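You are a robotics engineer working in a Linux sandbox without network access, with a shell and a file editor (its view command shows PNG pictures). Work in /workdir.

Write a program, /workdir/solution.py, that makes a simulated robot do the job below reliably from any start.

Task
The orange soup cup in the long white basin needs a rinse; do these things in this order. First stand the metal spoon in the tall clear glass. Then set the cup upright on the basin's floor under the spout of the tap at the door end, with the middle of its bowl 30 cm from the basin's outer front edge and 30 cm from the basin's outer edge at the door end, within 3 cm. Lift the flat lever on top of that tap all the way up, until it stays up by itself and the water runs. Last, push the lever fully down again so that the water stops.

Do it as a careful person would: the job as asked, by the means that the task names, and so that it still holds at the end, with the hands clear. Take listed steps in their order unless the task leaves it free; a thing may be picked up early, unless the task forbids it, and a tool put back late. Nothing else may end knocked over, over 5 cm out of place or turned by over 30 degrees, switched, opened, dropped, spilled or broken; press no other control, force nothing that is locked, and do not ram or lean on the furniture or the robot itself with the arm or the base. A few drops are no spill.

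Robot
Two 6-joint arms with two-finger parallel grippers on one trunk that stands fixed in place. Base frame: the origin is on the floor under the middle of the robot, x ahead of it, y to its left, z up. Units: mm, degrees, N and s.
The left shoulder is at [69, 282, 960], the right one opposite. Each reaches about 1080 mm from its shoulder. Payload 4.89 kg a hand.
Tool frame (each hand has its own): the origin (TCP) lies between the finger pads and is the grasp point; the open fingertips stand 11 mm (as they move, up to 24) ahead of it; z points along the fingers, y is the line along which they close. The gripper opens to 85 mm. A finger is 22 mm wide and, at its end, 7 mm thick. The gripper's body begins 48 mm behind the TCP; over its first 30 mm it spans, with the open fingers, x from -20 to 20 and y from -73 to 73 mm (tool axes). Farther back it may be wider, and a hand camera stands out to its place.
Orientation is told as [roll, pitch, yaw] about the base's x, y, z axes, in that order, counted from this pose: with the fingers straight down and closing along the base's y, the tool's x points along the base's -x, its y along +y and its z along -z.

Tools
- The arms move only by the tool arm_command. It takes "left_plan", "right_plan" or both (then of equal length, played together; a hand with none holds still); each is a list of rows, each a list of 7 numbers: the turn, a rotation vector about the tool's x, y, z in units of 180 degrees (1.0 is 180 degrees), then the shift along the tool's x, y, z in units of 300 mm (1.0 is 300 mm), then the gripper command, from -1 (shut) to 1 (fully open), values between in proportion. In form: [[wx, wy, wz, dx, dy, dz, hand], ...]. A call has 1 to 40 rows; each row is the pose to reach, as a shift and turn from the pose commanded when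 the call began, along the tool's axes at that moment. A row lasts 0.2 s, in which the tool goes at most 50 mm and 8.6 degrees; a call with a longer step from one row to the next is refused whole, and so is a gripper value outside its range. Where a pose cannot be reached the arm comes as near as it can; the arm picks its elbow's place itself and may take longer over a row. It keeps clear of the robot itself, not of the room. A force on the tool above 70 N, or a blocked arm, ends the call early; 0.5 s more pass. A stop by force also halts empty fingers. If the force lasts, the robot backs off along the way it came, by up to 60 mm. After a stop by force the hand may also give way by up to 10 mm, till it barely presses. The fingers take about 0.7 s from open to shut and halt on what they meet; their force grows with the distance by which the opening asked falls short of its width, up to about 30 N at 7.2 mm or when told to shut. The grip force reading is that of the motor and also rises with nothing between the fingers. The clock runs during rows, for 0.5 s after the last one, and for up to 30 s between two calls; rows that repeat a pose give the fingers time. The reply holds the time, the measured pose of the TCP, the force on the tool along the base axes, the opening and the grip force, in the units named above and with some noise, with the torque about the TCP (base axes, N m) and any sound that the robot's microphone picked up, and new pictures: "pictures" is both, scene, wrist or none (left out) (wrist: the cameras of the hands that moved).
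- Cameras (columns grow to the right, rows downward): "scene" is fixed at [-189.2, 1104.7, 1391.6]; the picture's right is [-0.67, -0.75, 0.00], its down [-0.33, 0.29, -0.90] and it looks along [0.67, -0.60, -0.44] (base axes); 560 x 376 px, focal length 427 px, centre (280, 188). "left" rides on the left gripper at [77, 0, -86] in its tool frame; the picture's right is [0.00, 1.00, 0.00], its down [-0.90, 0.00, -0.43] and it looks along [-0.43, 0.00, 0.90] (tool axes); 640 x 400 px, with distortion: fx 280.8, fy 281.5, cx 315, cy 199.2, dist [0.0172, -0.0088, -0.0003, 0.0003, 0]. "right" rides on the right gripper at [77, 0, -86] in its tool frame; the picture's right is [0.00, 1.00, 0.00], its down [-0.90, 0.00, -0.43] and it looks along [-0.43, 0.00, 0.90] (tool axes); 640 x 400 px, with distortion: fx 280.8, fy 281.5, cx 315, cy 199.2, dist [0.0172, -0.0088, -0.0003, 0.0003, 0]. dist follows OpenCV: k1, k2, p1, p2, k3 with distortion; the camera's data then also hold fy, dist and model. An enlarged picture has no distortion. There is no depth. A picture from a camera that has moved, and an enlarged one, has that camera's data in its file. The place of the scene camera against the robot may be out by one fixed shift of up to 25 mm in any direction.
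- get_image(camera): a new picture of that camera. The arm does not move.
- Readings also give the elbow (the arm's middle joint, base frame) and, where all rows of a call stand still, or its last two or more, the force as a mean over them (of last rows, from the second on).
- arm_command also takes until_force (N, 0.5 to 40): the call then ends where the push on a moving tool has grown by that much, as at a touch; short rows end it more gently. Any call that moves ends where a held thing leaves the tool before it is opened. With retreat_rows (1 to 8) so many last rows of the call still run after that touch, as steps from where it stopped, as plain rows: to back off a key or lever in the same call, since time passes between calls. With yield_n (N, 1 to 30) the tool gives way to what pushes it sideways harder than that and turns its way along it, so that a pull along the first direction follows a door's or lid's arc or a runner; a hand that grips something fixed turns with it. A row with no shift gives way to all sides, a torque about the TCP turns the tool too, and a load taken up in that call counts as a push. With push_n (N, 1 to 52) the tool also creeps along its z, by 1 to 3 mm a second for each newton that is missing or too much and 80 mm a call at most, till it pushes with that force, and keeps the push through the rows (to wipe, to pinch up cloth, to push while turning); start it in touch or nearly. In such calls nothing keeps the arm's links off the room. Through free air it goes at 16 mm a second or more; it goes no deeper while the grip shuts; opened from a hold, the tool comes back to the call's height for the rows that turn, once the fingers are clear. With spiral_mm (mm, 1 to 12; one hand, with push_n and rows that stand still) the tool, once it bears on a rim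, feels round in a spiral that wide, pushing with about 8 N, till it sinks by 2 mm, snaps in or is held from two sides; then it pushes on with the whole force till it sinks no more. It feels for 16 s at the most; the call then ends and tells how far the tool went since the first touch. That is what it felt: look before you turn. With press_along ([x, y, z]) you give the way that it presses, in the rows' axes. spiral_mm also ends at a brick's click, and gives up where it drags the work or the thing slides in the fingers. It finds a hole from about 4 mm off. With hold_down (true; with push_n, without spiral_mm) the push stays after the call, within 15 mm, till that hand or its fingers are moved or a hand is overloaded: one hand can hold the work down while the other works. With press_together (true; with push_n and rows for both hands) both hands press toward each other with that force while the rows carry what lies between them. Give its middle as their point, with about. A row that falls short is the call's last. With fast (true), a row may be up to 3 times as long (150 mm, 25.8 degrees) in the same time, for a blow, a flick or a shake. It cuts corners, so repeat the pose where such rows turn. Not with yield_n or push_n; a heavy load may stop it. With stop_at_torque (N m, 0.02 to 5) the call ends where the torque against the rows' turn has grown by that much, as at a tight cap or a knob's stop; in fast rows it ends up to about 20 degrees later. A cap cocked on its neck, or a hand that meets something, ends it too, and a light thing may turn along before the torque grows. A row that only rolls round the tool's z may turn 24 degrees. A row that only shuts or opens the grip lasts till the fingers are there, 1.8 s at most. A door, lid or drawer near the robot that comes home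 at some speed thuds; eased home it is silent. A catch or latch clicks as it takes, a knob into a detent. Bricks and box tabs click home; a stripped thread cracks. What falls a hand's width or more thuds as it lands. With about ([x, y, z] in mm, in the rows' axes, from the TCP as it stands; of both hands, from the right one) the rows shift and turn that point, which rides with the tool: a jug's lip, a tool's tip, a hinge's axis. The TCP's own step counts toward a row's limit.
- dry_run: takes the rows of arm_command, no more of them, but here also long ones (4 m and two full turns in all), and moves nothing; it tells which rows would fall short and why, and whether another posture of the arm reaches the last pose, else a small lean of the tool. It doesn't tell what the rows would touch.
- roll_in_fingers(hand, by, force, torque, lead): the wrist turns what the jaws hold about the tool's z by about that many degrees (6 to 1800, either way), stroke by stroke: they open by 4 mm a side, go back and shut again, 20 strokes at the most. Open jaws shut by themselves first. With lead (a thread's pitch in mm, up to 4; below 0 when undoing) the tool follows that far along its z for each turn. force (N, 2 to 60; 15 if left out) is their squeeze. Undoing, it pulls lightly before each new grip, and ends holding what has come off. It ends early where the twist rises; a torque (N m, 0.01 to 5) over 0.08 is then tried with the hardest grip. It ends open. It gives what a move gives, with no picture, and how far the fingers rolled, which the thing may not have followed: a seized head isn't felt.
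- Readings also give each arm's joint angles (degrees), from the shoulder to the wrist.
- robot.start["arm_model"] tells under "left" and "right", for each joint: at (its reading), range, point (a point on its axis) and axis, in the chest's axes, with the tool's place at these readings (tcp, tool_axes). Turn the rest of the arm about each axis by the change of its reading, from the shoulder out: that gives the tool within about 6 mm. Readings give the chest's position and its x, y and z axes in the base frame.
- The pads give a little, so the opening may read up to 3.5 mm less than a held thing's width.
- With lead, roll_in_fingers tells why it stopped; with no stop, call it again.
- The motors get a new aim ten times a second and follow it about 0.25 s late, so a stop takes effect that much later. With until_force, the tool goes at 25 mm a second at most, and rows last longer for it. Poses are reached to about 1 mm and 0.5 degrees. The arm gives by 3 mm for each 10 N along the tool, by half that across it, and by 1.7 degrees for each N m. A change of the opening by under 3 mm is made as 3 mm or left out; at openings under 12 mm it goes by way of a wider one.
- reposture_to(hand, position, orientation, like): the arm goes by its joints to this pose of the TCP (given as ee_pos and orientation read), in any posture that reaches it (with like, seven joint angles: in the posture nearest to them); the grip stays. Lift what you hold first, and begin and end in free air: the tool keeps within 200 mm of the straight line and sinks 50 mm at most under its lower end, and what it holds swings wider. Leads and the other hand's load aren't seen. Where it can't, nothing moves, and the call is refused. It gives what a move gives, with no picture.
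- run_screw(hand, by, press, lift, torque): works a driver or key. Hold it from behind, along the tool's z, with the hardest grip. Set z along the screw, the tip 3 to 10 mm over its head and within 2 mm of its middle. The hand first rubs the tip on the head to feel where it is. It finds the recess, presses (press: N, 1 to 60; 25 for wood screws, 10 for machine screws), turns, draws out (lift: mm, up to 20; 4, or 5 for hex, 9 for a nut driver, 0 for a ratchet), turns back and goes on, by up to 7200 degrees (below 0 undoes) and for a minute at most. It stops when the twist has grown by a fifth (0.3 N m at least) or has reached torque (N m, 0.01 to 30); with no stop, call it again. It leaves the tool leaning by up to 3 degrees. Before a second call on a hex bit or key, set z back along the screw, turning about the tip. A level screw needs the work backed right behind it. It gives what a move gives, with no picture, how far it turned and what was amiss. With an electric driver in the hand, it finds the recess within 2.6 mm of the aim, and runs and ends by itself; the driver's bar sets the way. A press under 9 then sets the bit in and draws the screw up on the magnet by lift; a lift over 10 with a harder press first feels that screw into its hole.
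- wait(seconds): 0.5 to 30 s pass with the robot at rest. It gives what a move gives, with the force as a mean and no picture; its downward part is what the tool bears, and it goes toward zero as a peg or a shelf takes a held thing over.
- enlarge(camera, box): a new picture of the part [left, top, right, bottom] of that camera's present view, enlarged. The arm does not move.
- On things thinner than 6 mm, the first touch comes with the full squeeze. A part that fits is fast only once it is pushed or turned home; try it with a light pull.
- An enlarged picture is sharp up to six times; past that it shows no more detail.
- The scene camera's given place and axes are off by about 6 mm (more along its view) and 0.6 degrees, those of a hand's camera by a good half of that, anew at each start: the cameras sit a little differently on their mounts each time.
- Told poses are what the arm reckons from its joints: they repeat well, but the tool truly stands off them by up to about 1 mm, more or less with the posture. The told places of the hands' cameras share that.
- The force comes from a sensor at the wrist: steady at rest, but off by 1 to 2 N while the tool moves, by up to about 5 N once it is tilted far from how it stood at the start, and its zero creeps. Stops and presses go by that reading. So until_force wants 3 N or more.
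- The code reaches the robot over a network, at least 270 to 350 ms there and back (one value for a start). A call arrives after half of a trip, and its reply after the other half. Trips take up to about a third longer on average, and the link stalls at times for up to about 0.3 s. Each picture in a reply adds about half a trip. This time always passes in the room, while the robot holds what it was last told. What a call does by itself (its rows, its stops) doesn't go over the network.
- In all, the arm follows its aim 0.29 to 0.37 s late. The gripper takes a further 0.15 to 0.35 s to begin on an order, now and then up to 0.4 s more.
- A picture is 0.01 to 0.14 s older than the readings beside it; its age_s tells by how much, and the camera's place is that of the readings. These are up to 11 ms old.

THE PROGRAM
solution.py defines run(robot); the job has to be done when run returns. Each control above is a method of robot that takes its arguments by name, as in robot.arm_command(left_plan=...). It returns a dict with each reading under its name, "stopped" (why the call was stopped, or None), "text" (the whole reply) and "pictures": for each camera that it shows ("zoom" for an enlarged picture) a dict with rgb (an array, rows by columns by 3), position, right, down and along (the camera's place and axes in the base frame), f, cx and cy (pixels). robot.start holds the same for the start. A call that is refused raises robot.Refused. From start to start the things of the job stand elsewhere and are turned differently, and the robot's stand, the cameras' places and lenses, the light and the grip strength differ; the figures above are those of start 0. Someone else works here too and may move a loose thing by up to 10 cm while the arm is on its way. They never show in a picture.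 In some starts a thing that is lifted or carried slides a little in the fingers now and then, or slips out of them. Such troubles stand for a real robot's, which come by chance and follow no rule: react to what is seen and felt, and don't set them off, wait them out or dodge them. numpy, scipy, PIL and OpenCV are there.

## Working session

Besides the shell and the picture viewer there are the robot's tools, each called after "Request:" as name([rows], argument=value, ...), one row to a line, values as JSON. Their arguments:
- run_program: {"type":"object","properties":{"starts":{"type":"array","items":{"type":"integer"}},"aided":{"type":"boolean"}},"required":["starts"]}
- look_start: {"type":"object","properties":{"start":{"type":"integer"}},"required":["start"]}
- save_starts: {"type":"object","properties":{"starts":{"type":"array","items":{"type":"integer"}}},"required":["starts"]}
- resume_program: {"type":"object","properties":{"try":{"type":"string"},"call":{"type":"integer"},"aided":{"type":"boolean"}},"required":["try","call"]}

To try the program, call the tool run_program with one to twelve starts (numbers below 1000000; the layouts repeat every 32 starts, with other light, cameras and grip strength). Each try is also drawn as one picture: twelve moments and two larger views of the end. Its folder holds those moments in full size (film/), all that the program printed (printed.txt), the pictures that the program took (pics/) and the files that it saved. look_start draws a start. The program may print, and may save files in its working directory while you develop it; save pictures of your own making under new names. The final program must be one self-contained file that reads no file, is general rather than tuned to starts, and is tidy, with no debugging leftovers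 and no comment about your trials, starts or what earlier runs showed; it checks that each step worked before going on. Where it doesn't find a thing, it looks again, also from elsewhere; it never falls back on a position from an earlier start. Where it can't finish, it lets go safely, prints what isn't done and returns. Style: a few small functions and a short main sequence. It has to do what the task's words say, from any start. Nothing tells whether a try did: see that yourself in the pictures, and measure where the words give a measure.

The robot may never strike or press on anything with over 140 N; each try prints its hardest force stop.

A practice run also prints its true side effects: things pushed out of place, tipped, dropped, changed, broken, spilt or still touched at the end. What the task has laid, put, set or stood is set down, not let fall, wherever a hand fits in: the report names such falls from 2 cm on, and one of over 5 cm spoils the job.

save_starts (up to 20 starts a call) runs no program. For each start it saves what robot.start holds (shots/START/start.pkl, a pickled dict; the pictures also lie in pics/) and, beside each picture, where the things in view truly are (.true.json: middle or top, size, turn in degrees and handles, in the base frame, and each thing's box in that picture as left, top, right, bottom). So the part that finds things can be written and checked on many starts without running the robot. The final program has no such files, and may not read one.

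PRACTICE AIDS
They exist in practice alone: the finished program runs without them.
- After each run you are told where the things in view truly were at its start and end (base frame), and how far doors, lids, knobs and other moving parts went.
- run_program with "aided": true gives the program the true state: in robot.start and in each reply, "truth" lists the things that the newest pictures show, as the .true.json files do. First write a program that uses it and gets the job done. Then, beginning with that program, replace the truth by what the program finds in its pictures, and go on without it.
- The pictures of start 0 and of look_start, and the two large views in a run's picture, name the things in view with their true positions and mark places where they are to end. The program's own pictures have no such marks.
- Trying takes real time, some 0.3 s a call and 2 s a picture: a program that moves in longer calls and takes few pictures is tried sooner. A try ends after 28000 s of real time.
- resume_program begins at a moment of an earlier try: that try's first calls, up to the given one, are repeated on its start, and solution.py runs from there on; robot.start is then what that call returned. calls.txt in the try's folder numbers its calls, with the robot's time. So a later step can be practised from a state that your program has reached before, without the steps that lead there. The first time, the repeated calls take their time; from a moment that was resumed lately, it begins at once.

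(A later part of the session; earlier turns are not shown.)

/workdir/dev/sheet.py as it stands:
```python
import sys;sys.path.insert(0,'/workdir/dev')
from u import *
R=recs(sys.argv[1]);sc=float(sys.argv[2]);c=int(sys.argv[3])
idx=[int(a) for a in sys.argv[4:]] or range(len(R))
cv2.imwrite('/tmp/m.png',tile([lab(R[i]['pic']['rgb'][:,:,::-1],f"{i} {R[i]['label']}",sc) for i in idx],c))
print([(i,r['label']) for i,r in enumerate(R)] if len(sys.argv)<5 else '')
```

Request:
run_program(starts=[35,40,49,58,65,70,75,79], aided=true)

```text
start 35: the program ran to its end; ended at 131 s after 77 calls; force stops 0; side effects: none; picture: runs/008_start35/film.png
truly, at the start (base frame, mm): spoon middle [538.0, -49.0, 755.0], turned 71.0 degrees; tall glass middle [712.0, -181.0, 873.0], turned 71.0 degrees; soup cup middle [539.0, -41.0, 736.0], turned -108.0 degrees; trough basin top [460.0, 400.0, 697.0], turned 180.0 degrees; right basin tap lever middle [672.0, 78.0, 976.0], turned to -0.0 degrees (shut 0.0, open 28.0); toothbrush cup middle [672.0, -138.0, 1287.0], turned -172.0 degrees; toothbrush middle [684.0, -137.0, 1331.0], turned 50.0 degrees; toothbrush middle [694.0, -126.0, 1330.0], turned 9.0 degrees; wet wipes pack middle [673.0, 315.0, 1263.0], turned -90.0 degrees; cream tin lid middle [672.0, -5.0, 1249.0], turned 180.0 degrees; cream tin middle [672.0, -5.0, 1237.0], turned 180.0 degrees; door handle middle [573.0, -409.0, 1061.0], turned to -0.0 degrees (shut 0.0, open 35.0); mild shampoo pump middle [688.0, 314.0, 1019.0], slid to -0.0 (shut 0.0, open 14.0); right basin tap temperature knob middle [690.0, 85.0, 951.0], turned to -22.0 degrees (shut -50.0, open 50.0)
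truly, at the end (base frame, mm): spoon middle [698.0, -179.0, 872.0], turned 1.0 degrees; tall glass middle [712.0, -181.0, 873.0], turned 71.0 degrees; soup cup middle [525.0, 67.0, 734.0], turned -103.0 degrees; trough basin top [460.0, 400.0, 697.0], turned 180.0 degrees; right basin tap lever middle [672.0, 77.0, 976.0], turned to -0.0 degrees (shut 0.0, open 28.0); right basin tap temperature knob middle [690.0, 85.0, 951.0], turned to -22.6 degrees (shut -50.0, open 50.0); cream tin middle [672.0, -5.0, 1237.0], turned 180.0 degrees; cream tin lid middle [672.0, -5.0, 1249.0], turned 180.0 degrees; door handle middle [573.0, -409.0, 1061.0], turned to -0.0 degrees (shut 0.0, open 35.0); toothbrush cup middle [672.0, -138.0, 1287.0], turned -172.0 degrees; toothbrush middle [684.0, -137.0, 1331.0], turned 50.0 degrees; mild shampoo pump middle [688.0, 314.0, 1019.0], slid to -0.0 (shut 0.0, open 14.0); toothbrush middle [694.0, -126.0, 1330.0], turned 9.0 degrees; mild shampoo bottle middle [692.0, 312.0, 885.0], turned -88.0 degrees; wet wipes pack middle [673.0, 315.0, 1263.0], turned -90.0 degrees
truly, parts that move: right basin tap lever turns from 0 (shut) to 28 (open) degrees: -0 at the start, -0 to 28 on the way, -0 at the end; door handle turns from 0 (shut) to 35 (open) degrees: -0 at the start, -0 to -0 on the way, -0 at the end; mild shampoo pump slides from 0 (shut) to 14 (open) mm: -0 at the start, -0 to -0 on the way, -0 at the end; right basin tap temperature knob turns from -50 (shut) to 50 (open) degrees: -22 at the start, -22.6 to -22 on the way, -22.6 at the end; hand soap pump slides from 0 (shut) to 14 (open) mm: -0 at the start, -0 to -0 on the way, -0 at the end; bathroom door turns from 0 (shut) to 88 (open) degrees: 85.6 at the start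, 85.6 to 85.6 on the way, 85.6 at the end

start 40: the program ran to its end; ended at 129 s after 77 calls; force stops 0; side effects: none; picture: runs/008_start40/film.png
truly, at the start (base frame, mm): spoon middle [488.0, 1.0, 755.0], turned 71.0 degrees; tall glass middle [635.0, 69.0, 873.0], turned 179.0 degrees; soup cup middle [489.0, 9.0, 736.0], turned -108.0 degrees; trough basin top [410.0, 450.0, 697.0], turned -180.0 degrees; right basin tap lever middle [622.0, 128.0, 976.0], turned to -0.0 degrees (shut 0.0, open 28.0); wet wipes pack middle [623.0, 365.0, 1263.0], turned -90.0 degrees; toothbrush cup middle [622.0, -88.0, 1287.0], turned -172.0 degrees; toothbrush middle [634.0, -86.0, 1331.0], turned 50.0 degrees; mild shampoo pump middle [638.0, 364.0, 1019.0], slid to -0.0 (shut 0.0, open 14.0); toothbrush middle [644.0, -75.0, 1330.0], turned 9.0 degrees; door handle middle [524.0, -359.0, 1061.0], turned to -0.0 degrees (shut 0.0, open 35.0); cream tin middle [622.0, 45.0, 1237.0], turned 180.0 degrees; cream tin lid middle [622.0, 45.0, 1249.0], turned 180.0 degrees; hand soap pump middle [637.0, 497.0, 974.0], slid to -0.0 (shut 0.0, open 14.0); right basin tap temperature knob middle [640.0, 135.0, 951.0], turned to -22.0 degrees (shut -50.0, open 50.0); mild shampoo bottle middle [642.0, 362.0, 885.0], turned -88.0 degrees
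truly, at the end (base frame, mm): spoon middle [637.0, 74.0, 873.0], turned -51.0 degrees; tall glass middle [635.0, 69.0, 873.0], turned 179.0 degrees; soup cup middle [477.0, 117.0, 734.0], turned -103.0 degrees; trough basin top [410.0, 450.0, 697.0], turned -180.0 degrees; right basin tap lever middle [623.0, 128.0, 978.0], turned to 3.2 degrees (shut 0.0, open 28.0); right basin tap temperature knob middle [640.0, 135.0, 951.0], turned to -22.1 degrees (shut -50.0, open 50.0); door handle middle [524.0, -359.0, 1061.0], turned to -0.0 degrees (shut 0.0, open 35.0); cream tin middle [622.0, 45.0, 1237.0], turned 180.0 degrees; cream tin lid middle [622.0, 45.0, 1249.0], turned 180.0 degrees; toothbrush cup middle [622.0, -88.0, 1287.0], turned -172.0 degrees; toothbrush middle [634.0, -86.0, 1331.0], turned 50.0 degrees; mild shampoo pump middle [638.0, 364.0, 1019.0], slid to -0.0 (shut 0.0, open 14.0); toothbrush middle [644.0, -75.0, 1330.0], turned 9.0 degrees; mild shampoo bottle middle [642.0, 362.0, 885.0], turned -88.0 degrees; bathroom door middle [544.0, -619.0, 1007.0], turned to 85.6 degrees (shut 0.0, open 88.0); wet wipes pack middle [623.0, 365.0, 1263.0], turned -90.0 degrees
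truly, parts that move: right basin tap lever turns from 0 (shut) to 28 (open) degrees: -0 at the start, -0 to 28 on the way, 3.2 at the end; mild shampoo pump slides from 0 (shut) to 14 (open) mm: -0 at the start, -0 to -0 on the way, -0 at the end; door handle turns from 0 (shut) to 35 (open) degrees: -0 at the start, -0 to -0 on the way, -0 at the end; hand soap pump slides from 0 (shut) to 14 (open) mm: -0 at the start, -0 to -0 on the way, -0 at the end; right basin tap temperature knob turns from -50 (shut) to 50 (open) degrees: -22 at the start, -22.2 to -22 on the way, -22.1 at the end; bathroom door turns from 0 (shut) to 88 (open) degrees: 85.6 at the start, 85.6 to 85.6 on the way, 85.6 at the end; vanity upper right drawer slides from 0 (shut) to 370 (open) mm: 0 at the start, 0 to 0 on the way, 0 at the end

start 49: the program ran to its end; ended at 135 s after 77 calls; force stops 0; side effects: none; picture: runs/008_start49/film.png
truly, at the start (base frame, mm): spoon middle [538.0, -49.0, 755.0], turned 71.0 degrees; tall glass middle [678.0, -185.0, 873.0], turned -87.0 degrees; soup cup middle [539.0, -41.0, 736.0], turned -108.0 degrees; trough basin top [460.0, 400.0, 697.0], turned -180.0 degrees; right basin tap lever middle [672.0, 78.0, 976.0], turned to -0.0 degrees (shut 0.0, open 28.0); wet wipes pack middle [673.0, 315.0, 1263.0], turned -90.0 degrees; mild shampoo pump middle [688.0, 314.0, 1019.0], slid to -0.0 (shut 0.0, open 14.0); cream tin middle [672.0, -5.0, 1237.0], turned 180.0 degrees; cream tin lid middle [672.0, -5.0, 1249.0], turned 180.0 degrees; toothbrush cup middle [672.0, -138.0, 1287.0], turned -172.0 degrees; toothbrush middle [684.0, -136.0, 1331.0], turned 50.0 degrees; right basin tap temperature knob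 middle [690.0, 85.0, 951.0], turned to -22.0 degrees (shut -50.0, open 50.0); hand soap pump middle [687.0, 447.0, 974.0], slid to -0.0 (shut 0.0, open 14.0); mild shampoo bottle middle [692.0, 312.0, 885.0], turned -88.0 degrees; door handle middle [574.0, -409.0, 1061.0], turned to -0.0 degrees (shut 0.0, open 35.0)
truly, at the end (base frame, mm): spoon middle [684.0, -185.0, 873.0], turned -4.0 degrees; tall glass middle [678.0, -185.0, 873.0], turned -87.0 degrees; soup cup middle [526.0, 66.0, 734.0], turned -104.0 degrees; trough basin top [460.0, 400.0, 697.0], turned -180.0 degrees; right basin tap lever middle [672.0, 78.0, 976.0], turned to -0.0 degrees (shut 0.0, open 28.0); right basin tap temperature knob middle [690.0, 85.0, 951.0], turned to -22.1 degrees (shut -50.0, open 50.0); cream tin middle [672.0, -5.0, 1237.0], turned 180.0 degrees; cream tin lid middle [672.0, -5.0, 1249.0], turned 180.0 degrees; door handle middle [574.0, -409.0, 1061.0], turned to -0.0 degrees (shut 0.0, open 35.0); toothbrush cup middle [672.0, -138.0, 1287.0], turned -172.0 degrees; toothbrush middle [684.0, -136.0, 1331.0], turned 50.0 degrees; mild shampoo pump middle [688.0, 314.0, 1019.0], slid to -0.0 (shut 0.0, open 14.0); mild shampoo bottle middle [692.0, 312.0, 885.0], turned -88.0 degrees; wet wipes pack middle [673.0, 315.0, 1263.0], turned -90.0 degrees
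truly, parts that move: right basin tap lever turns from 0 (shut) to 28 (open) degrees: -0 at the start, -0 to 28 on the way, -0 at the end; mild shampoo pump slides from 0 (shut) to 14 (open) mm: -0 at the start, -0 to -0 on the way, -0 at the end; right basin tap temperature knob turns from -50 (shut) to 50 (open) degrees: -22 at the start, -22.1 to -22 on the way, -22.1 at the end; hand soap pump slides from 0 (shut) to 14 (open) mm: -0 at the start, -0 to -0 on the way, -0 at the end; door handle turns from 0 (shut) to 35 (open) degrees: -0 at the start, -0 to -0 on the way, -0 at the end; vanity upper right drawer slides from 0 (shut) to 370 (open) mm: 0 at the start, 0 to 0 on the way, 0 at the end

start 58: the program ran to its end; ended at 128 s after 77 calls; force stops 0; side effects: none; picture: runs/008_start58/film.png
truly, at the start (base frame, mm): spoon middle [488.0, 1.0, 755.0], turned 71.0 degrees; tall glass middle [626.0, -50.0, 873.0], turned 120.0 degrees; soup cup middle [489.0, 9.0, 736.0], turned -108.0 degrees; trough basin top [410.0, 450.0, 697.0], turned 180.0 degrees; right basin tap lever middle [622.0, 128.0, 976.0], turned to -0.0 degrees (shut 0.0, open 28.0); toothbrush cup middle [622.0, -88.0, 1287.0], turned -172.0 degrees; toothbrush middle [634.0, -87.0, 1331.0], turned 50.0 degrees; cream tin lid middle [622.0, 45.0, 1249.0], turned 180.0 degrees; toothbrush middle [644.0, -76.0, 1330.0], turned 9.0 degrees; cream tin middle [622.0, 45.0, 1237.0], turned 180.0 degrees; wet wipes pack middle [623.0, 365.0, 1263.0], turned -90.0 degrees; door handle middle [524.0, -359.0, 1061.0], turned to -0.0 degrees (shut 0.0, open 35.0); mild shampoo pump middle [638.0, 364.0, 1019.0], slid to -0.0 (shut 0.0, open 14.0); right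 basin tap temperature knob middle [640.0, 135.0, 951.0], turned to -22.0 degrees (shut -50.0, open 50.0)
truly, at the end (base frame, mm): spoon middle [630.0, -50.0, 873.0], turned 0.0 degrees; tall glass middle [626.0, -50.0, 873.0], turned 120.0 degrees; soup cup middle [476.0, 116.0, 734.0], turned -104.0 degrees; trough basin top [410.0, 450.0, 697.0], turned 180.0 degrees; right basin tap lever middle [622.0, 127.0, 976.0], turned to -0.0 degrees (shut 0.0, open 28.0); right basin tap temperature knob middle [640.0, 135.0, 951.0], turned to -22.3 degrees (shut -50.0, open 50.0); door handle middle [524.0, -359.0, 1061.0], turned to -0.0 degrees (shut 0.0, open 35.0); cream tin middle [622.0, 45.0, 1237.0], turned 180.0 degrees; cream tin lid middle [622.0, 45.0, 1249.0], turned 180.0 degrees; toothbrush cup middle [622.0, -88.0, 1287.0], turned -172.0 degrees; toothbrush middle [634.0, -87.0, 1331.0], turned 50.0 degrees; mild shampoo pump middle [638.0, 364.0, 1019.0], slid to -0.0 (shut 0.0, open 14.0); toothbrush middle [644.0, -76.0, 1330.0], turned 9.0 degrees; mild shampoo bottle middle [642.0, 362.0, 885.0], turned -88.0 degrees; bathroom door middle [543.0, -619.0, 1007.0], turned to 85.6 degrees (shut 0.0, open 88.0); wet wipes pack middle [623.0, 365.0, 1263.0], turned -90.0 degrees
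truly, parts that move: right basin tap lever turns from 0 (shut) to 28 (open) degrees: -0 at the start, -0 to 28 on the way, -0 at the end; door handle turns from 0 (shut) to 35 (open) degrees: -0 at the start, -0 to -0 on the way, -0 at the end; mild shampoo pump slides from 0 (shut) to 14 (open) mm: -0 at the start, -0 to -0 on the way, -0 at the end; right basin tap temperature knob turns from -50 (shut) to 50 (open) degrees: -22 at the start, -22.3 to -22 on the way, -22.3 at the end; bathroom door turns from 0 (shut) to 88 (open) degrees: 85.6 at the start, 85.6 to 85.6 on the way, 85.6 at the end; hand soap pump slides from 0 (shut) to 14 (open) mm: -0 at the start, -0 to -0 on the way, -0 at the end; vanity upper right drawer slides from 0 (shut) to 370 (open) mm: 0 at the start, 0 to 0 on the way, 0 at the end

start 65: the program ran to its end; ended at 52 s after 33 calls; force stops 0; side effects: none; picture: runs/008_start65/film.png
truly, at the start (base frame, mm): spoon middle [488.0, 1.0, 755.0], turned 71.0 degrees; tall glass middle [651.0, -5.0, 873.0], turned -176.0 degrees; soup cup middle [489.0, 9.0, 736.0], turned -108.0 degrees; trough basin top [410.0, 450.0, 697.0], turned 180.0 degrees; right basin tap lever middle [622.0, 128.0, 976.0], turned to -0.0 degrees (shut 0.0, open 28.0); wet wipes pack middle [623.0, 365.0, 1263.0], turned -90.0 degrees; toothbrush cup middle [622.0, -88.0, 1287.0], turned -172.0 degrees; mild shampoo pump middle [638.0, 364.0, 1019.0], slid to -0.0 (shut 0.0, open 14.0); cream tin middle [622.0, 45.0, 1237.0], turned 180.0 degrees; cream tin lid middle [622.0, 45.0, 1249.0], turned 180.0 degrees; door handle middle [524.0, -359.0, 1061.0], turned to -0.0 degrees (shut 0.0, open 35.0); hand soap pump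 middle [637.0, 497.0, 974.0], slid to -0.0 (shut 0.0, open 14.0); right basin tap temperature knob middle [640.0, 135.0, 951.0], turned to -22.0 degrees (shut -50.0, open 50.0); mild shampoo bottle middle [642.0, 362.0, 885.0], turned -88.0 degrees; hand soap bottle middle [642.0, 495.0, 862.0], turned -85.0 degrees
truly, at the end (base frame, mm): spoon middle [501.0, 52.0, 754.0], turned -106.0 degrees; tall glass middle [651.0, -5.0, 873.0], turned -176.0 degrees; soup cup middle [489.0, 9.0, 736.0], turned -108.0 degrees; trough basin top [410.0, 450.0, 697.0], turned 180.0 degrees; right basin tap lever middle [622.0, 128.0, 976.0], turned to -0.0 degrees (shut 0.0, open 28.0); door handle middle [524.0, -359.0, 1061.0], turned to -0.0 degrees (shut 0.0, open 35.0); right basin tap temperature knob middle [640.0, 135.0, 951.0], turned to -22.0 degrees (shut -50.0, open 50.0); toothbrush cup middle [622.0, -88.0, 1287.0], turned -172.0 degrees; cream tin middle [622.0, 45.0, 1237.0], turned 180.0 degrees; cream tin lid middle [622.0, 45.0, 1249.0], turned 180.0 degrees; bathroom door middle [543.0, -619.0, 1007.0], turned to 85.6 degrees (shut 0.0, open 88.0); mild shampoo pump middle [638.0, 364.0, 1019.0], slid to -0.0 (shut 0.0, open 14.0)
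truly, parts that move: right basin tap lever turns from 0 (shut) to 28 (open) degrees: -0 at the start, -0 to -0 on the way, -0 at the end; mild shampoo pump slides from 0 (shut) to 14 (open) mm: -0 at the start, -0 to -0 on the way, -0 at the end; door handle turns from 0 (shut) to 35 (open) degrees: -0 at the start, -0 to -0 on the way, -0 at the end; hand soap pump slides from 0 (shut) to 14 (open) mm: -0 at the start, -0 to -0 on the way, -0 at the end; right basin tap temperature knob turns from -50 (shut) to 50 (open) degrees: -22 at the start, -22 to -22 on the way, -22 at the end; bathroom door turns from 0 (shut) to 88 (open) degrees: 85.6 at the start, 85.6 to 85.6 on the way, 85.6 at the end; vanity upper right drawer slides from 0 (shut) to 370 (open) mm: 0 at the start, 0 to 0 on the way, 0 at the end

start 70: the program ran to its end; ended at 130 s after 77 calls; force stops 0; side effects: none; picture: runs/008_start70/film.png
truly, at the start (base frame, mm): spoon middle [538.0, 51.0, 755.0], turned 71.0 degrees; tall glass middle [682.0, -51.0, 873.0], turned 160.0 degrees; soup cup middle [539.0, 59.0, 736.0], turned -108.0 degrees; trough basin top [460.0, 500.0, 697.0], turned 180.0 degrees; right basin tap lever middle [672.0, 178.0, 976.0], turned to -0.0 degrees (shut 0.0, open 28.0); wet wipes pack middle [673.0, 415.0, 1263.0], turned -90.0 degrees; cream tin middle [672.0, 95.0, 1237.0], turned 180.0 degrees; cream tin lid middle [672.0, 95.0, 1249.0], turned 180.0 degrees; toothbrush cup middle [672.0, -38.0, 1287.0], turned -172.0 degrees; mild shampoo pump middle [688.0, 414.0, 1019.0], slid to -0.0 (shut 0.0, open 14.0); right basin tap temperature knob middle [690.0, 185.0, 951.0], turned to -22.0 degrees (shut -50.0, open 50.0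); door handle middle [574.0, -309.0, 1061.0], turned to -0.0 degrees (shut 0.0, open 35.0); hand soap pump middle [687.0, 547.0, 974.0], slid to -0.0 (shut 0.0, open 14.0); mild shampoo bottle middle [692.0, 412.0, 885.0], turned -88.0 degrees
truly, at the end (base frame, mm): spoon middle [686.0, -49.0, 873.0], turned -3.0 degrees; tall glass middle [682.0, -51.0, 873.0], turned 160.0 degrees; soup cup middle [526.0, 167.0, 734.0], turned -103.0 degrees; trough basin top [460.0, 500.0, 697.0], turned 180.0 degrees; right basin tap lever middle [672.0, 177.0, 976.0], turned to -0.0 degrees (shut 0.0, open 28.0); right basin tap temperature knob middle [690.0, 185.0, 951.0], turned to -22.6 degrees (shut -50.0, open 50.0); cream tin middle [672.0, 95.0, 1237.0], turned 180.0 degrees; door handle middle [574.0, -309.0, 1061.0], turned to -0.0 degrees (shut 0.0, open 35.0); cream tin lid middle [672.0, 95.0, 1249.0], turned 180.0 degrees; mild shampoo pump middle [688.0, 414.0, 1019.0], slid to -0.0 (shut 0.0, open 14.0); toothbrush cup middle [672.0, -38.0, 1287.0], turned -172.0 degrees; mild shampoo bottle middle [692.0, 412.0, 885.0], turned -88.0 degrees; bathroom door middle [593.0, -569.0, 1007.0], turned to 85.6 degrees (shut 0.0, open 88.0); wet wipes pack middle [673.0, 415.0, 1263.0], turned -90.0 degrees
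truly, parts that move: right basin tap lever turns from 0 (shut) to 28 (open) degrees: -0 at the start, -0 to 28 on the way, -0 at the end; mild shampoo pump slides from 0 (shut) to 14 (open) mm: -0 at the start, -0 to -0 on the way, -0 at the end; right basin tap temperature knob turns from -50 (shut) to 50 (open) degrees: -22 at the start, -22.6 to -22 on the way, -22.6 at the end; door handle turns from 0 (shut) to 35 (open) degrees: -0 at the start, -0 to -0 on the way, -0 at the end; hand soap pump slides from 0 (shut) to 14 (open) mm: -0 at the start, -0 to -0 on the way, -0 at the end; bathroom door turns from 0 (shut) to 88 (open) degrees: 85.6 at the start, 85.6 to 85.6 on the way, 85.6 at the end; vanity upper right drawer slides from 0 (shut) to 370 (open) mm: 0 at the start, 0 to 0 on the way, 0 at the end

start 75: the program ran to its end; ended at 121 s after 77 calls; force stops 0; side effects: none; picture: runs/008_start75/film.png
truly, at the start (base frame, mm): spoon middle [488.0, 1.0, 755.0], turned 71.0 degrees; tall glass middle [636.0, 50.0, 873.0], turned 150.0 degrees; soup cup middle [489.0, 9.0, 736.0], turned -108.0 degrees; trough basin top [410.0, 450.0, 697.0], turned 180.0 degrees; right basin tap lever middle [622.0, 128.0, 976.0], turned to -0.0 degrees (shut 0.0, open 28.0); wet wipes pack middle [623.0, 365.0, 1263.0], turned -90.0 degrees; mild shampoo pump middle [638.0, 364.0, 1019.0], slid to -0.0 (shut 0.0, open 14.0); toothbrush cup middle [622.0, -88.0, 1287.0], turned -172.0 degrees; cream tin middle [622.0, 45.0, 1237.0], turned 180.0 degrees; cream tin lid middle [622.0, 45.0, 1249.0], turned 180.0 degrees; hand soap pump middle [637.0, 497.0, 974.0], slid to -0.0 (shut 0.0, open 14.0); right basin tap temperature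 knob middle [640.0, 135.0, 951.0], turned to -22.0 degrees (shut -50.0, open 50.0); door handle middle [524.0, -359.0, 1061.0], turned to -0.0 degrees (shut 0.0, open 35.0); mild shampoo bottle middle [642.0, 362.0, 885.0], turned -88.0 degrees; hand soap bottle middle [642.0, 495.0, 862.0], turned -85.0 degrees
truly, at the end (base frame, mm): spoon middle [442.0, -92.0, 706.0], turned -2.0 degrees; tall glass middle [636.0, 50.0, 873.0], turned 150.0 degrees; soup cup middle [476.0, 117.0, 734.0], turned -103.0 degrees; trough basin top [410.0, 450.0, 697.0], turned 180.0 degrees; right basin tap lever middle [622.0, 127.0, 976.0], turned to -0.0 degrees (shut 0.0, open 28.0); right basin tap temperature knob middle [640.0, 135.0, 951.0], turned to -22.2 degrees (shut -50.0, open 50.0); door handle middle [524.0, -359.0, 1061.0], turned to -0.0 degrees (shut 0.0, open 35.0); cream tin middle [622.0, 45.0, 1237.0], turned 180.0 degrees; cream tin lid middle [622.0, 45.0, 1249.0], turned 180.0 degrees; toothbrush cup middle [622.0, -88.0, 1287.0], turned -172.0 degrees; mild shampoo pump middle [638.0, 364.0, 1019.0], slid to -0.0 (shut 0.0, open 14.0); mild shampoo bottle middle [642.0, 362.0, 885.0], turned -88.0 degrees; bathroom door middle [543.0, -619.0, 1007.0], turned to 85.6 degrees (shut 0.0, open 88.0); wet wipes pack middle [623.0, 365.0, 1263.0], turned -90.0 degrees
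truly, parts that move: right basin tap lever turns from 0 (shut) to 28 (open) degrees: -0 at the start, -0 to 28 on the way, -0 at the end; mild shampoo pump slides from 0 (shut) to 14 (open) mm: -0 at the start, -0 to -0 on the way, -0 at the end; hand soap pump slides from 0 (shut) to 14 (open) mm: -0 at the start, -0 to -0 on the way, -0 at the end; right basin tap temperature knob turns from -50 (shut) to 50 (open) degrees: -22 at the start, -22.2 to -22 on the way, -22.2 at the end; door handle turns from 0 (shut) to 35 (open) degrees: -0 at the start, -0 to -0 on the way, -0 at the end; bathroom door turns from 0 (shut) to 88 (open) degrees: 85.6 at the start, 85.6 to 85.6 on the way, 85.6 at the end; vanity upper right drawer slides from 0 (shut) to 370 (open) mm: 0 at the start, 0 to 0 on the way, 0 at the end

start 79: the program ran to its end; ended at 125 s after 77 calls; force stops 0; side effects: none; picture: runs/008_start79/film.png
truly, at the start (base frame, mm): spoon middle [488.0, -49.0, 755.0], turned 71.0 degrees; tall glass middle [650.0, -123.0, 873.0], turned 60.0 degrees; soup cup middle [489.0, -41.0, 736.0], turned -108.0 degrees; trough basin top [410.0, 400.0, 697.0], turned -180.0 degrees; right basin tap lever middle [622.0, 78.0, 976.0], turned to -0.0 degrees (shut 0.0, open 28.0); wet wipes pack middle [623.0, 315.0, 1263.0], turned -90.0 degrees; toothbrush cup middle [622.0, -138.0, 1287.0], turned -172.0 degrees; cream tin middle [622.0, -5.0, 1237.0], turned 180.0 degrees; cream tin lid middle [622.0, -5.0, 1249.0], turned 180.0 degrees; toothbrush middle [634.0, -136.0, 1331.0], turned 50.0 degrees; toothbrush middle [644.0, -125.0, 1330.0], turned 9.0 degrees; mild shampoo pump middle [638.0, 314.0, 1019.0], slid to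 -0.0 (shut 0.0, open 14.0); door handle middle [524.0, -409.0, 1061.0], turned to -0.0 degrees (shut 0.0, open 35.0); right basin tap temperature knob middle [640.0, 85.0, 951.0], turned to -22.0 degrees (shut -50.0, open 50.0); hand soap pump middle [637.0, 447.0, 974.0], slid to -0.0 (shut 0.0, open 14.0)
truly, at the end (base frame, mm): spoon middle [662.0, -121.0, 871.0], turned 179.0 degrees; tall glass middle [650.0, -123.0, 873.0], turned 60.0 degrees; soup cup middle [475.0, 67.0, 734.0], turned -104.0 degrees; trough basin top [410.0, 400.0, 697.0], turned -180.0 degrees; right basin tap lever middle [622.0, 78.0, 976.0], turned to -0.0 degrees (shut 0.0, open 28.0); right basin tap temperature knob middle [640.0, 85.0, 951.0], turned to -22.9 degrees (shut -50.0, open 50.0); door handle middle [524.0, -409.0, 1061.0], turned to -0.0 degrees (shut 0.0, open 35.0); cream tin middle [622.0, -5.0, 1237.0], turned 180.0 degrees; toothbrush cup middle [622.0, -138.0, 1287.0], turned -172.0 degrees; cream tin lid middle [622.0, -5.0, 1249.0], turned 180.0 degrees; toothbrush middle [634.0, -136.0, 1331.0], turned 50.0 degrees; toothbrush middle [644.0, -125.0, 1330.0], turned 9.0 degrees; mild shampoo pump middle [638.0, 314.0, 1019.0], slid to -0.0 (shut 0.0, open 14.0); mild shampoo bottle middle [642.0, 312.0, 885.0], turned -88.0 degrees; wet wipes pack middle [623.0, 315.0, 1263.0], turned -90.0 degrees
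truly, parts that move: right basin tap lever turns from 0 (shut) to 28 (open) degrees: -0 at the start, -0 to 28 on the way, -0 at the end; mild shampoo pump slides from 0 (shut) to 14 (open) mm: -0 at the start, -0 to -0 on the way, -0 at the end; door handle turns from 0 (shut) to 35 (open) degrees: -0 at the start, -0 to -0 on the way, -0 at the end; right basin tap temperature knob turns from -50 (shut) to 50 (open) degrees: -22 at the start, -23 to -22 on the way, -22.9 at the end; hand soap pump slides from 0 (shut) to 14 (open) mm: -0 at the start, -0 to -0 on the way, -0 at the end
```

```bash
cd /workdir; for d in runs/008*; do echo $d $(stat -c %y $d/solution.py $d/film.png | cut -c12-19); grep -E "##|SPOON \[|Error" $d/log.txt | cut -c1-150; grep INHAND $d/log.txt | sed 's/   INHAND//; s/\] .*/]/; s/  */ /g' | xargs; done
```

```text
runs/008_start35 18:28:14 00:00:00
   SPOON [287. 111. 803.] [ 0.26  0.76 -0.6 ] 37 CUP (array([309., 196., 772.]), -108.0) GLASS [482.  39. 968.]
   ## moved soup cup [539.0, -41.0, 736.0] -> [534.0, -37.0, 737.0] -103.0 1
   ## moved soup cup [534.0, -37.0, 737.0] -> [534.0, -38.0, 749.0] -104.0 1
   ## moved soup cup [534.0, -38.0, 749.0] -> [525.0, 67.0, 749.0] -103.0 2
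   ## moved soup cup [525.0, 66.0, 749.0] -> [525.0, 67.0, 735.0] -103.0 1
[53. -0.9 65.8] [53. -0.9 65.6] [54.9 -0.2 65.1] [54.8 -0.2 65.9] [55.2 0.3 65.5] [54.8 0. 65. ] [55.4 0.3 64.7] [54.6 -0.3 65. ]
runs/008_start40 18:27:14 00:00:00
   SPOON [287. 111. 803.] [ 0.26  0.76 -0.6 ] 37 CUP (array([309., 196., 772.]), -108.0) GLASS [455. 239. 968.]
   ## moved soup cup [489.0, 9.0, 736.0] -> [484.0, 13.0, 737.0] -103.0 1
   ## moved soup cup [484.0, 13.0, 737.0] -> [485.0, 12.0, 749.0] -103.0 1
   ## moved soup cup [485.0, 12.0, 749.0] -> [476.0, 117.0, 749.0] -103.0 1
   ## moved soup cup [476.0, 117.0, 750.0] -> [476.0, 117.0, 735.0] -103.0 2
[52.6 -0.4 66.5] [52.9 -0.8 67. ] [53.2 -0.2 66.1] [53.1 0.6 66.5] [53.8 0.2 66.3] [53.5 0.2 65.6] [53.7 0.9 65.9] [53.5 0.4 66.5]
runs/008_start49 18:28:15 00:00:00
   SPOON [287. 111. 803.] [ 0.26  0.76 -0.6 ] 37 CUP (array([309., 196., 772.]), -108.0) GLASS [448.  35. 968.]
   ## moved soup cup [539.0, -41.0, 736.0] -> [535.0, -37.0, 737.0] -103.0 1
   ## moved soup cup [535.0, -37.0, 737.0] -> [534.0, -37.0, 750.0] -104.0 1
   ## moved soup cup [534.0, -37.0, 750.0] -> [526.0, 67.0, 748.0] -104.0 1
   ## moved soup cup [526.0, 66.0, 748.0] -> [525.0, 66.0, 735.0] -104.0 1
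[53. -0.4 66.1] [53.1 -0.6 65.9] [53.9 -1.1 65.5] [54.2 0.1 66. ] [54.3 -0.4 66.1] [53.7 -0. 65.6] [53.3 -0.3 65.9] [53.6 0.4 65.7]
runs/008_start58 18:28:15 00:00:00
   SPOON [287. 111. 803.] [ 0.26  0.76 -0.6 ] 37 CUP (array([309., 196., 772.]), -108.0) GLASS [446. 120. 968.]
   ## moved soup cup [489.0, 9.0, 736.0] -> [484.0, 12.0, 737.0] -104.0 1
   ## moved soup cup [484.0, 12.0, 737.0] -> [485.0, 13.0, 749.0] -104.0 1
   ## moved soup cup [485.0, 13.0, 749.0] -> [476.0, 116.0, 748.0] -104.0 1
   ## moved soup cup [476.0, 116.0, 748.0] -> [476.0, 117.0, 735.0] -104.0 1
[53.1 -0.2 66.2] [53. -0. 67.] [54.5 0.2 66. ] [53.9 0.2 66.7] [53.8 0.2 66.3] [53.3 -0.3 66.1] [53.5 0.3 66. ] [53.9 0.2 66.6]
runs/008_start65 18:27:13 00:00:00
   SPOON [287. 111. 803.] [ 0.26  0.76 -0.6 ] 37 CUP (array([309., 196., 772.]), -108.0) GLASS [471. 165. 968.]
   ## TROUBLE stopped in row 1 (left hand): the held thing left the tool; the commanded pose is now the measured one
   ## lost (array([303.38337089, 160.5635132 , 800.43503493]), array([ 0.22299531,  0.77767705, -0.58778525])) {'name': 'spoon', 'centre': [501.0, 52.
   SPOON [303. 161. 800.] [ 0.22  0.78 -0.59] 144 CUP (array([309., 196., 772.]), -108.0) GLASS [471. 165. 968.]
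[53.1 0.2 66.2] [ 61.2 -3.2 131.3]
runs/008_start70 18:27:13 00:00:00
   SPOON [287. 111. 803.] [ 0.26  0.76 -0.6 ] 37 CUP (array([309., 196., 772.]), -108.0) GLASS [452.  69. 968.]
   ## moved soup cup [539.0, 59.0, 736.0] -> [535.0, 63.0, 737.0] -103.0 1
   ## moved soup cup [535.0, 63.0, 737.0] -> [536.0, 62.0, 749.0] -103.0 2
   ## moved soup cup [536.0, 62.0, 749.0] -> [525.0, 167.0, 748.0] -102.0 1
   ## moved soup cup [525.0, 167.0, 748.0] -> [526.0, 166.0, 735.0] -102.0 1
[53.1 -0.5 65.9] [53. -0.3 66.1] [53.8 -0.1 66.3] [53.8 0.5 65.3] [53.4 0.3 65.1] [53.7 0.4 65.8] [53.1 0.3 65.5] [53.2 1.2 66. ]
runs/008_start75 18:27:13 00:00:00
   SPOON [287. 111. 803.] [ 0.26  0.76 -0.6 ] 37 CUP (array([309., 196., 772.]), -108.0) GLASS [456. 220. 968.]
   ## moved soup cup [489.0, 9.0, 736.0] -> [484.0, 14.0, 737.0] -103.0 1
   ## moved soup cup [484.0, 14.0, 737.0] -> [485.0, 13.0, 750.0] -103.0 2
   ## moved soup cup [485.0, 13.0, 750.0] -> [476.0, 117.0, 749.0] -103.0 2
   ## moved soup cup [476.0, 117.0, 749.0] -> [476.0, 117.0, 735.0] -103.0 2
[53.4 -0.5 66.7] [53.7 -0. 66.8] [53.6 0.2 66.9] [53.2 1.1 66.8] [53. 0.4 67.5] [54.3 0.1 66.6] [53.4 -0.4 66.3] [53.3 0.7 66.7]
runs/008_start79 18:28:15 00:00:00
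   SPOON [287. 111. 803.] [ 0.26  0.76 -0.6 ] 37 CUP (array([309., 196., 772.]), -108.0) GLASS [470.  97. 968.]
   ## moved soup cup [489.0, -41.0, 736.0] -> [484.0, -38.0, 737.0] -104.0 1
   ## moved soup cup [484.0, -38.0, 737.0] -> [485.0, -37.0, 749.0] -104.0 2
   ## moved soup cup [485.0, -37.0, 749.0] -> [475.0, 67.0, 749.0] -104.0 1
   ## moved soup cup [474.0, 67.0, 749.0] -> [475.0, 67.0, 735.0] -104.0 2
[53.5 0.1 66.1] [53.9 0.2 66.7] [54.6 -0. 65.7] [57.6 -0.1 67.5] [60.5 0.8 68.7] [60.4 0.9 68.6] [60. 0.4 68.2] [64.6 1.1 65.4]
```

```bash
cd /workdir; sh(){ sed -E 's/ elb [-0-9.]+ [-0-9.]+//; s/  */ /g' | cut -c1-175; }; grep -A12 "pic .* glass5" runs/008_start75/log.txt | sh; echo; grep -A8 "pic .* leverB0" runs/008_start40/log.txt | sh; grep -A6 "pic .* leverA1" runs/008_start40/log.txt | sh; for d in runs/008*; do grep -h "changed by" $d/log.txt | sh | cut -c1-82 | tail -2; done; grep -B3 -A3 TROUBLE runs/008_start65/log.txt | sh; python3 dev/sheet.py 008_start75 0.6 4 15 16 17 18
```

```text
 # pic 16 glass5
 INHAND [53.3 0.7 66.7] [985.0, 1124.0] 120 True
 . arm 55.5 [543.4, -27.9, 1123.9] [0.1, -74.5, 39.7] F [0.6, -2.0, 0.2] gap 12.0 ['heard: thud, thud']
 . arm 57.0 [537.2, -33.1, 1158.5] [0.1, -74.5, 39.6] F [0.5, -2.0, -0.1] gap 12.0 
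 . arm 58.7 [529.4, -40.2, 1002.7] [-0.3, -48.3, 40.7] F [-0.5, -1.2, 0.2] gap 12.0 
 # pic 17 inglass
 SPOON {'name': 'spoon', 'centre': [442.0, -92.0, 706.0], 'size': [158.0, 22.0, 6.0], 'yaw': -2.0, 'tilt': 179, 'foot_top_z': [702.0, 709.0]}
 . arm 61.3 [501.1, 14.7, 1003.6] [0.0, -48.0, 14.7] F [0.4, -1.5, -0.1] gap 12.0 
 # pic 18 inglass
 . arm 64.3 [469.4, 29.3, 990.2] [0.0, 0.1, 0.3] F [0.0, -0.1, -0.1] gap 84.8 
 # pic 19 cup
 CUP [309. 196. 772.]
 clear 14.662689277693161 [ 2.50000000e+01 -5.55111512e-15 0.00000000e+00 9.00000000e+01]

 # pic 24 leverB0
 . arm 103.3 [494.3, 70.1, 972.5] [-3.7, -62.3, 29.4] F [-1.0, -0.6, 0.7] gap 0.0 
 . arm 105.3 [551.2, 99.2, 961.8] [0.0, -78.3, 22.1] F [-1.4, -0.1, 0.9] gap 0.0 
 . arm 110.1 [564.4, 104.2, 1006.8] [1.3, -77.7, 20.7] F [-2.6, -0.5, -1.4] gap 0.0 stopped in row 18 (left hand): the force on the tool changed by as much as was asked; the 
 . arm 111.9 [499.8, 78.0, 997.0] [0.8, -78.2, 21.2] F [-1.3, -0.1, 1.1] gap 0.0 
 . arm 114.0 [479.2, 55.5, 989.5] [-0.2, -39.9, 35.4] F [0.4, -0.3, -0.2] gap 85.1 
 # pic 25 leverB1
 . arm 116.2 [500.5, 79.5, 1051.2] [0.1, -30.3, 21.8] F [-0.1, 0.1, -0.4] gap 85.1 
 # pic 26 leverA1
 # pic 26 leverA1
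 . arm 118.7 [586.7, 113.2, 1054.3] [-0.1, -49.7, 21.8] F [-0.7, -0.4, 0.3] gap 0.0 
 . arm 123.4 [565.8, 104.9, 1011.3] [-0.5, -50.7, 22.8] F [0.6, -0.6, 2.6] gap 0.0 stopped in row 19 (left hand): the force on the tool changed by as much as was asked; the 
 . arm 124.9 [566.1, 105.1, 1041.5] [0.0, -49.3, 21.9] F [-0.2, 0.1, 0.2] gap 0.0 
 . arm 126.5 [499.5, 79.7, 1049.8] [0.4, -30.5, 21.5] F [-0.1, 0.3, -0.4] gap 85.1 
 # pic 27 leverA2
 . arm 128.7 [480.3, 54.9, 989.6] [-0.3, -39.6, 35.3] F [-0.1, -0.2, 0.1] gap 85.1 
 . arm 111.8 [614.4, 53.8, 1007.6] [-0.6, -77.9, 22.7] F [0.7, -1.0, -3.5] gap 0.0
 . arm 125.5 [614.6, 55.3, 1007.6] [0.1, -50.6, 21.9] F [1.1, 0.1, 1.7] gap 0.0 st
 . arm 110.1 [564.4, 104.2, 1006.8] [1.3, -77.7, 20.7] F [-2.6, -0.5, -1.4] gap 0.
 . arm 123.4 [565.8, 104.9, 1011.3] [-0.5, -50.7, 22.8] F [0.6, -0.6, 2.6] gap 0.0
 . arm 113.9 [614.1, 53.8, 1007.1] [0.4, -78.1, 21.8] F [0.5, 1.0, -1.7] gap 0.0 s
 . arm 128.3 [614.8, 54.7, 1007.0] [-0.2, -50.1, 22.2] F [1.4, 0.3, 2.6] gap 0.0 s
 . arm 108.4 [564.4, 103.8, 1006.6] [1.0, -78.3, 21.1] F [2.2, 1.5, -2.1] gap 0.0 
 . arm 122.2 [564.8, 104.4, 1006.2] [-0.4, -50.8, 22.2] F [2.8, 1.6, 3.6] gap 0.0 
 . arm 109.9 [613.9, 153.5, 1007.1] [1.5, -77.6, 20.2] F [-3.1, -0.9, -2.1] gap 0.
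 . arm 124.2 [614.5, 154.7, 1006.9] [-0.4, -50.2, 22.4] F [-1.2, -0.5, 1.7] gap 0.
 . arm 102.2 [564.8, 103.8, 1006.8] [0.7, -78.1, 21.6] F [0.5, -2.8, -2.3] gap 0.0
 . arm 115.3 [564.9, 104.9, 1007.2] [-0.3, -50.5, 22.2] F [1.2, -1.1, 2.4] gap 0.0
 . arm 105.7 [564.5, 53.7, 1006.8] [0.7, -78.3, 21.2] F [-2.1, 2.6, -1.6] gap 0.0 
 . arm 119.2 [564.9, 54.3, 1006.8] [-0.7, -50.1, 22.6] F [-0.2, 2.5, 3.4] gap 0.0 
 . arm 40.6 [467.9, -57.5, 903.5] [0.2, 8.0, -109.0] F [0.1, -0.4, -1.0] gap 2.0 
 INHAND [ 61.2 -3.2 131.3] [707.0, 858.0] 109 True
 . arm 41.7 [467.9, -57.6, 903.4] [0.2, 8.0, -108.1] F [0.5, 0.0, -0.5] gap 0.0 stopped in row 1 (left hand): the held thing left the tool; the commanded pose is now the 
 ## TROUBLE stopped in row 1 (left hand): the held thing left the tool; the commanded pose is now the measured one
 # pic 11 lost
 ## lost (array([303.38337089, 160.5635132 , 800.43503493]), array([ 0.22299531, 0.77767705, -0.58778525])) {'name': 'spoon', 'centre': [501.0, 52.0, 754.0], 'size': [158.0, 2
 . arm 46.4 [459.9, 110.1, 1009.9] [0.0, 4.8, -0.1] F [0.1, -0.3, 0.0] gap 85.1 
```

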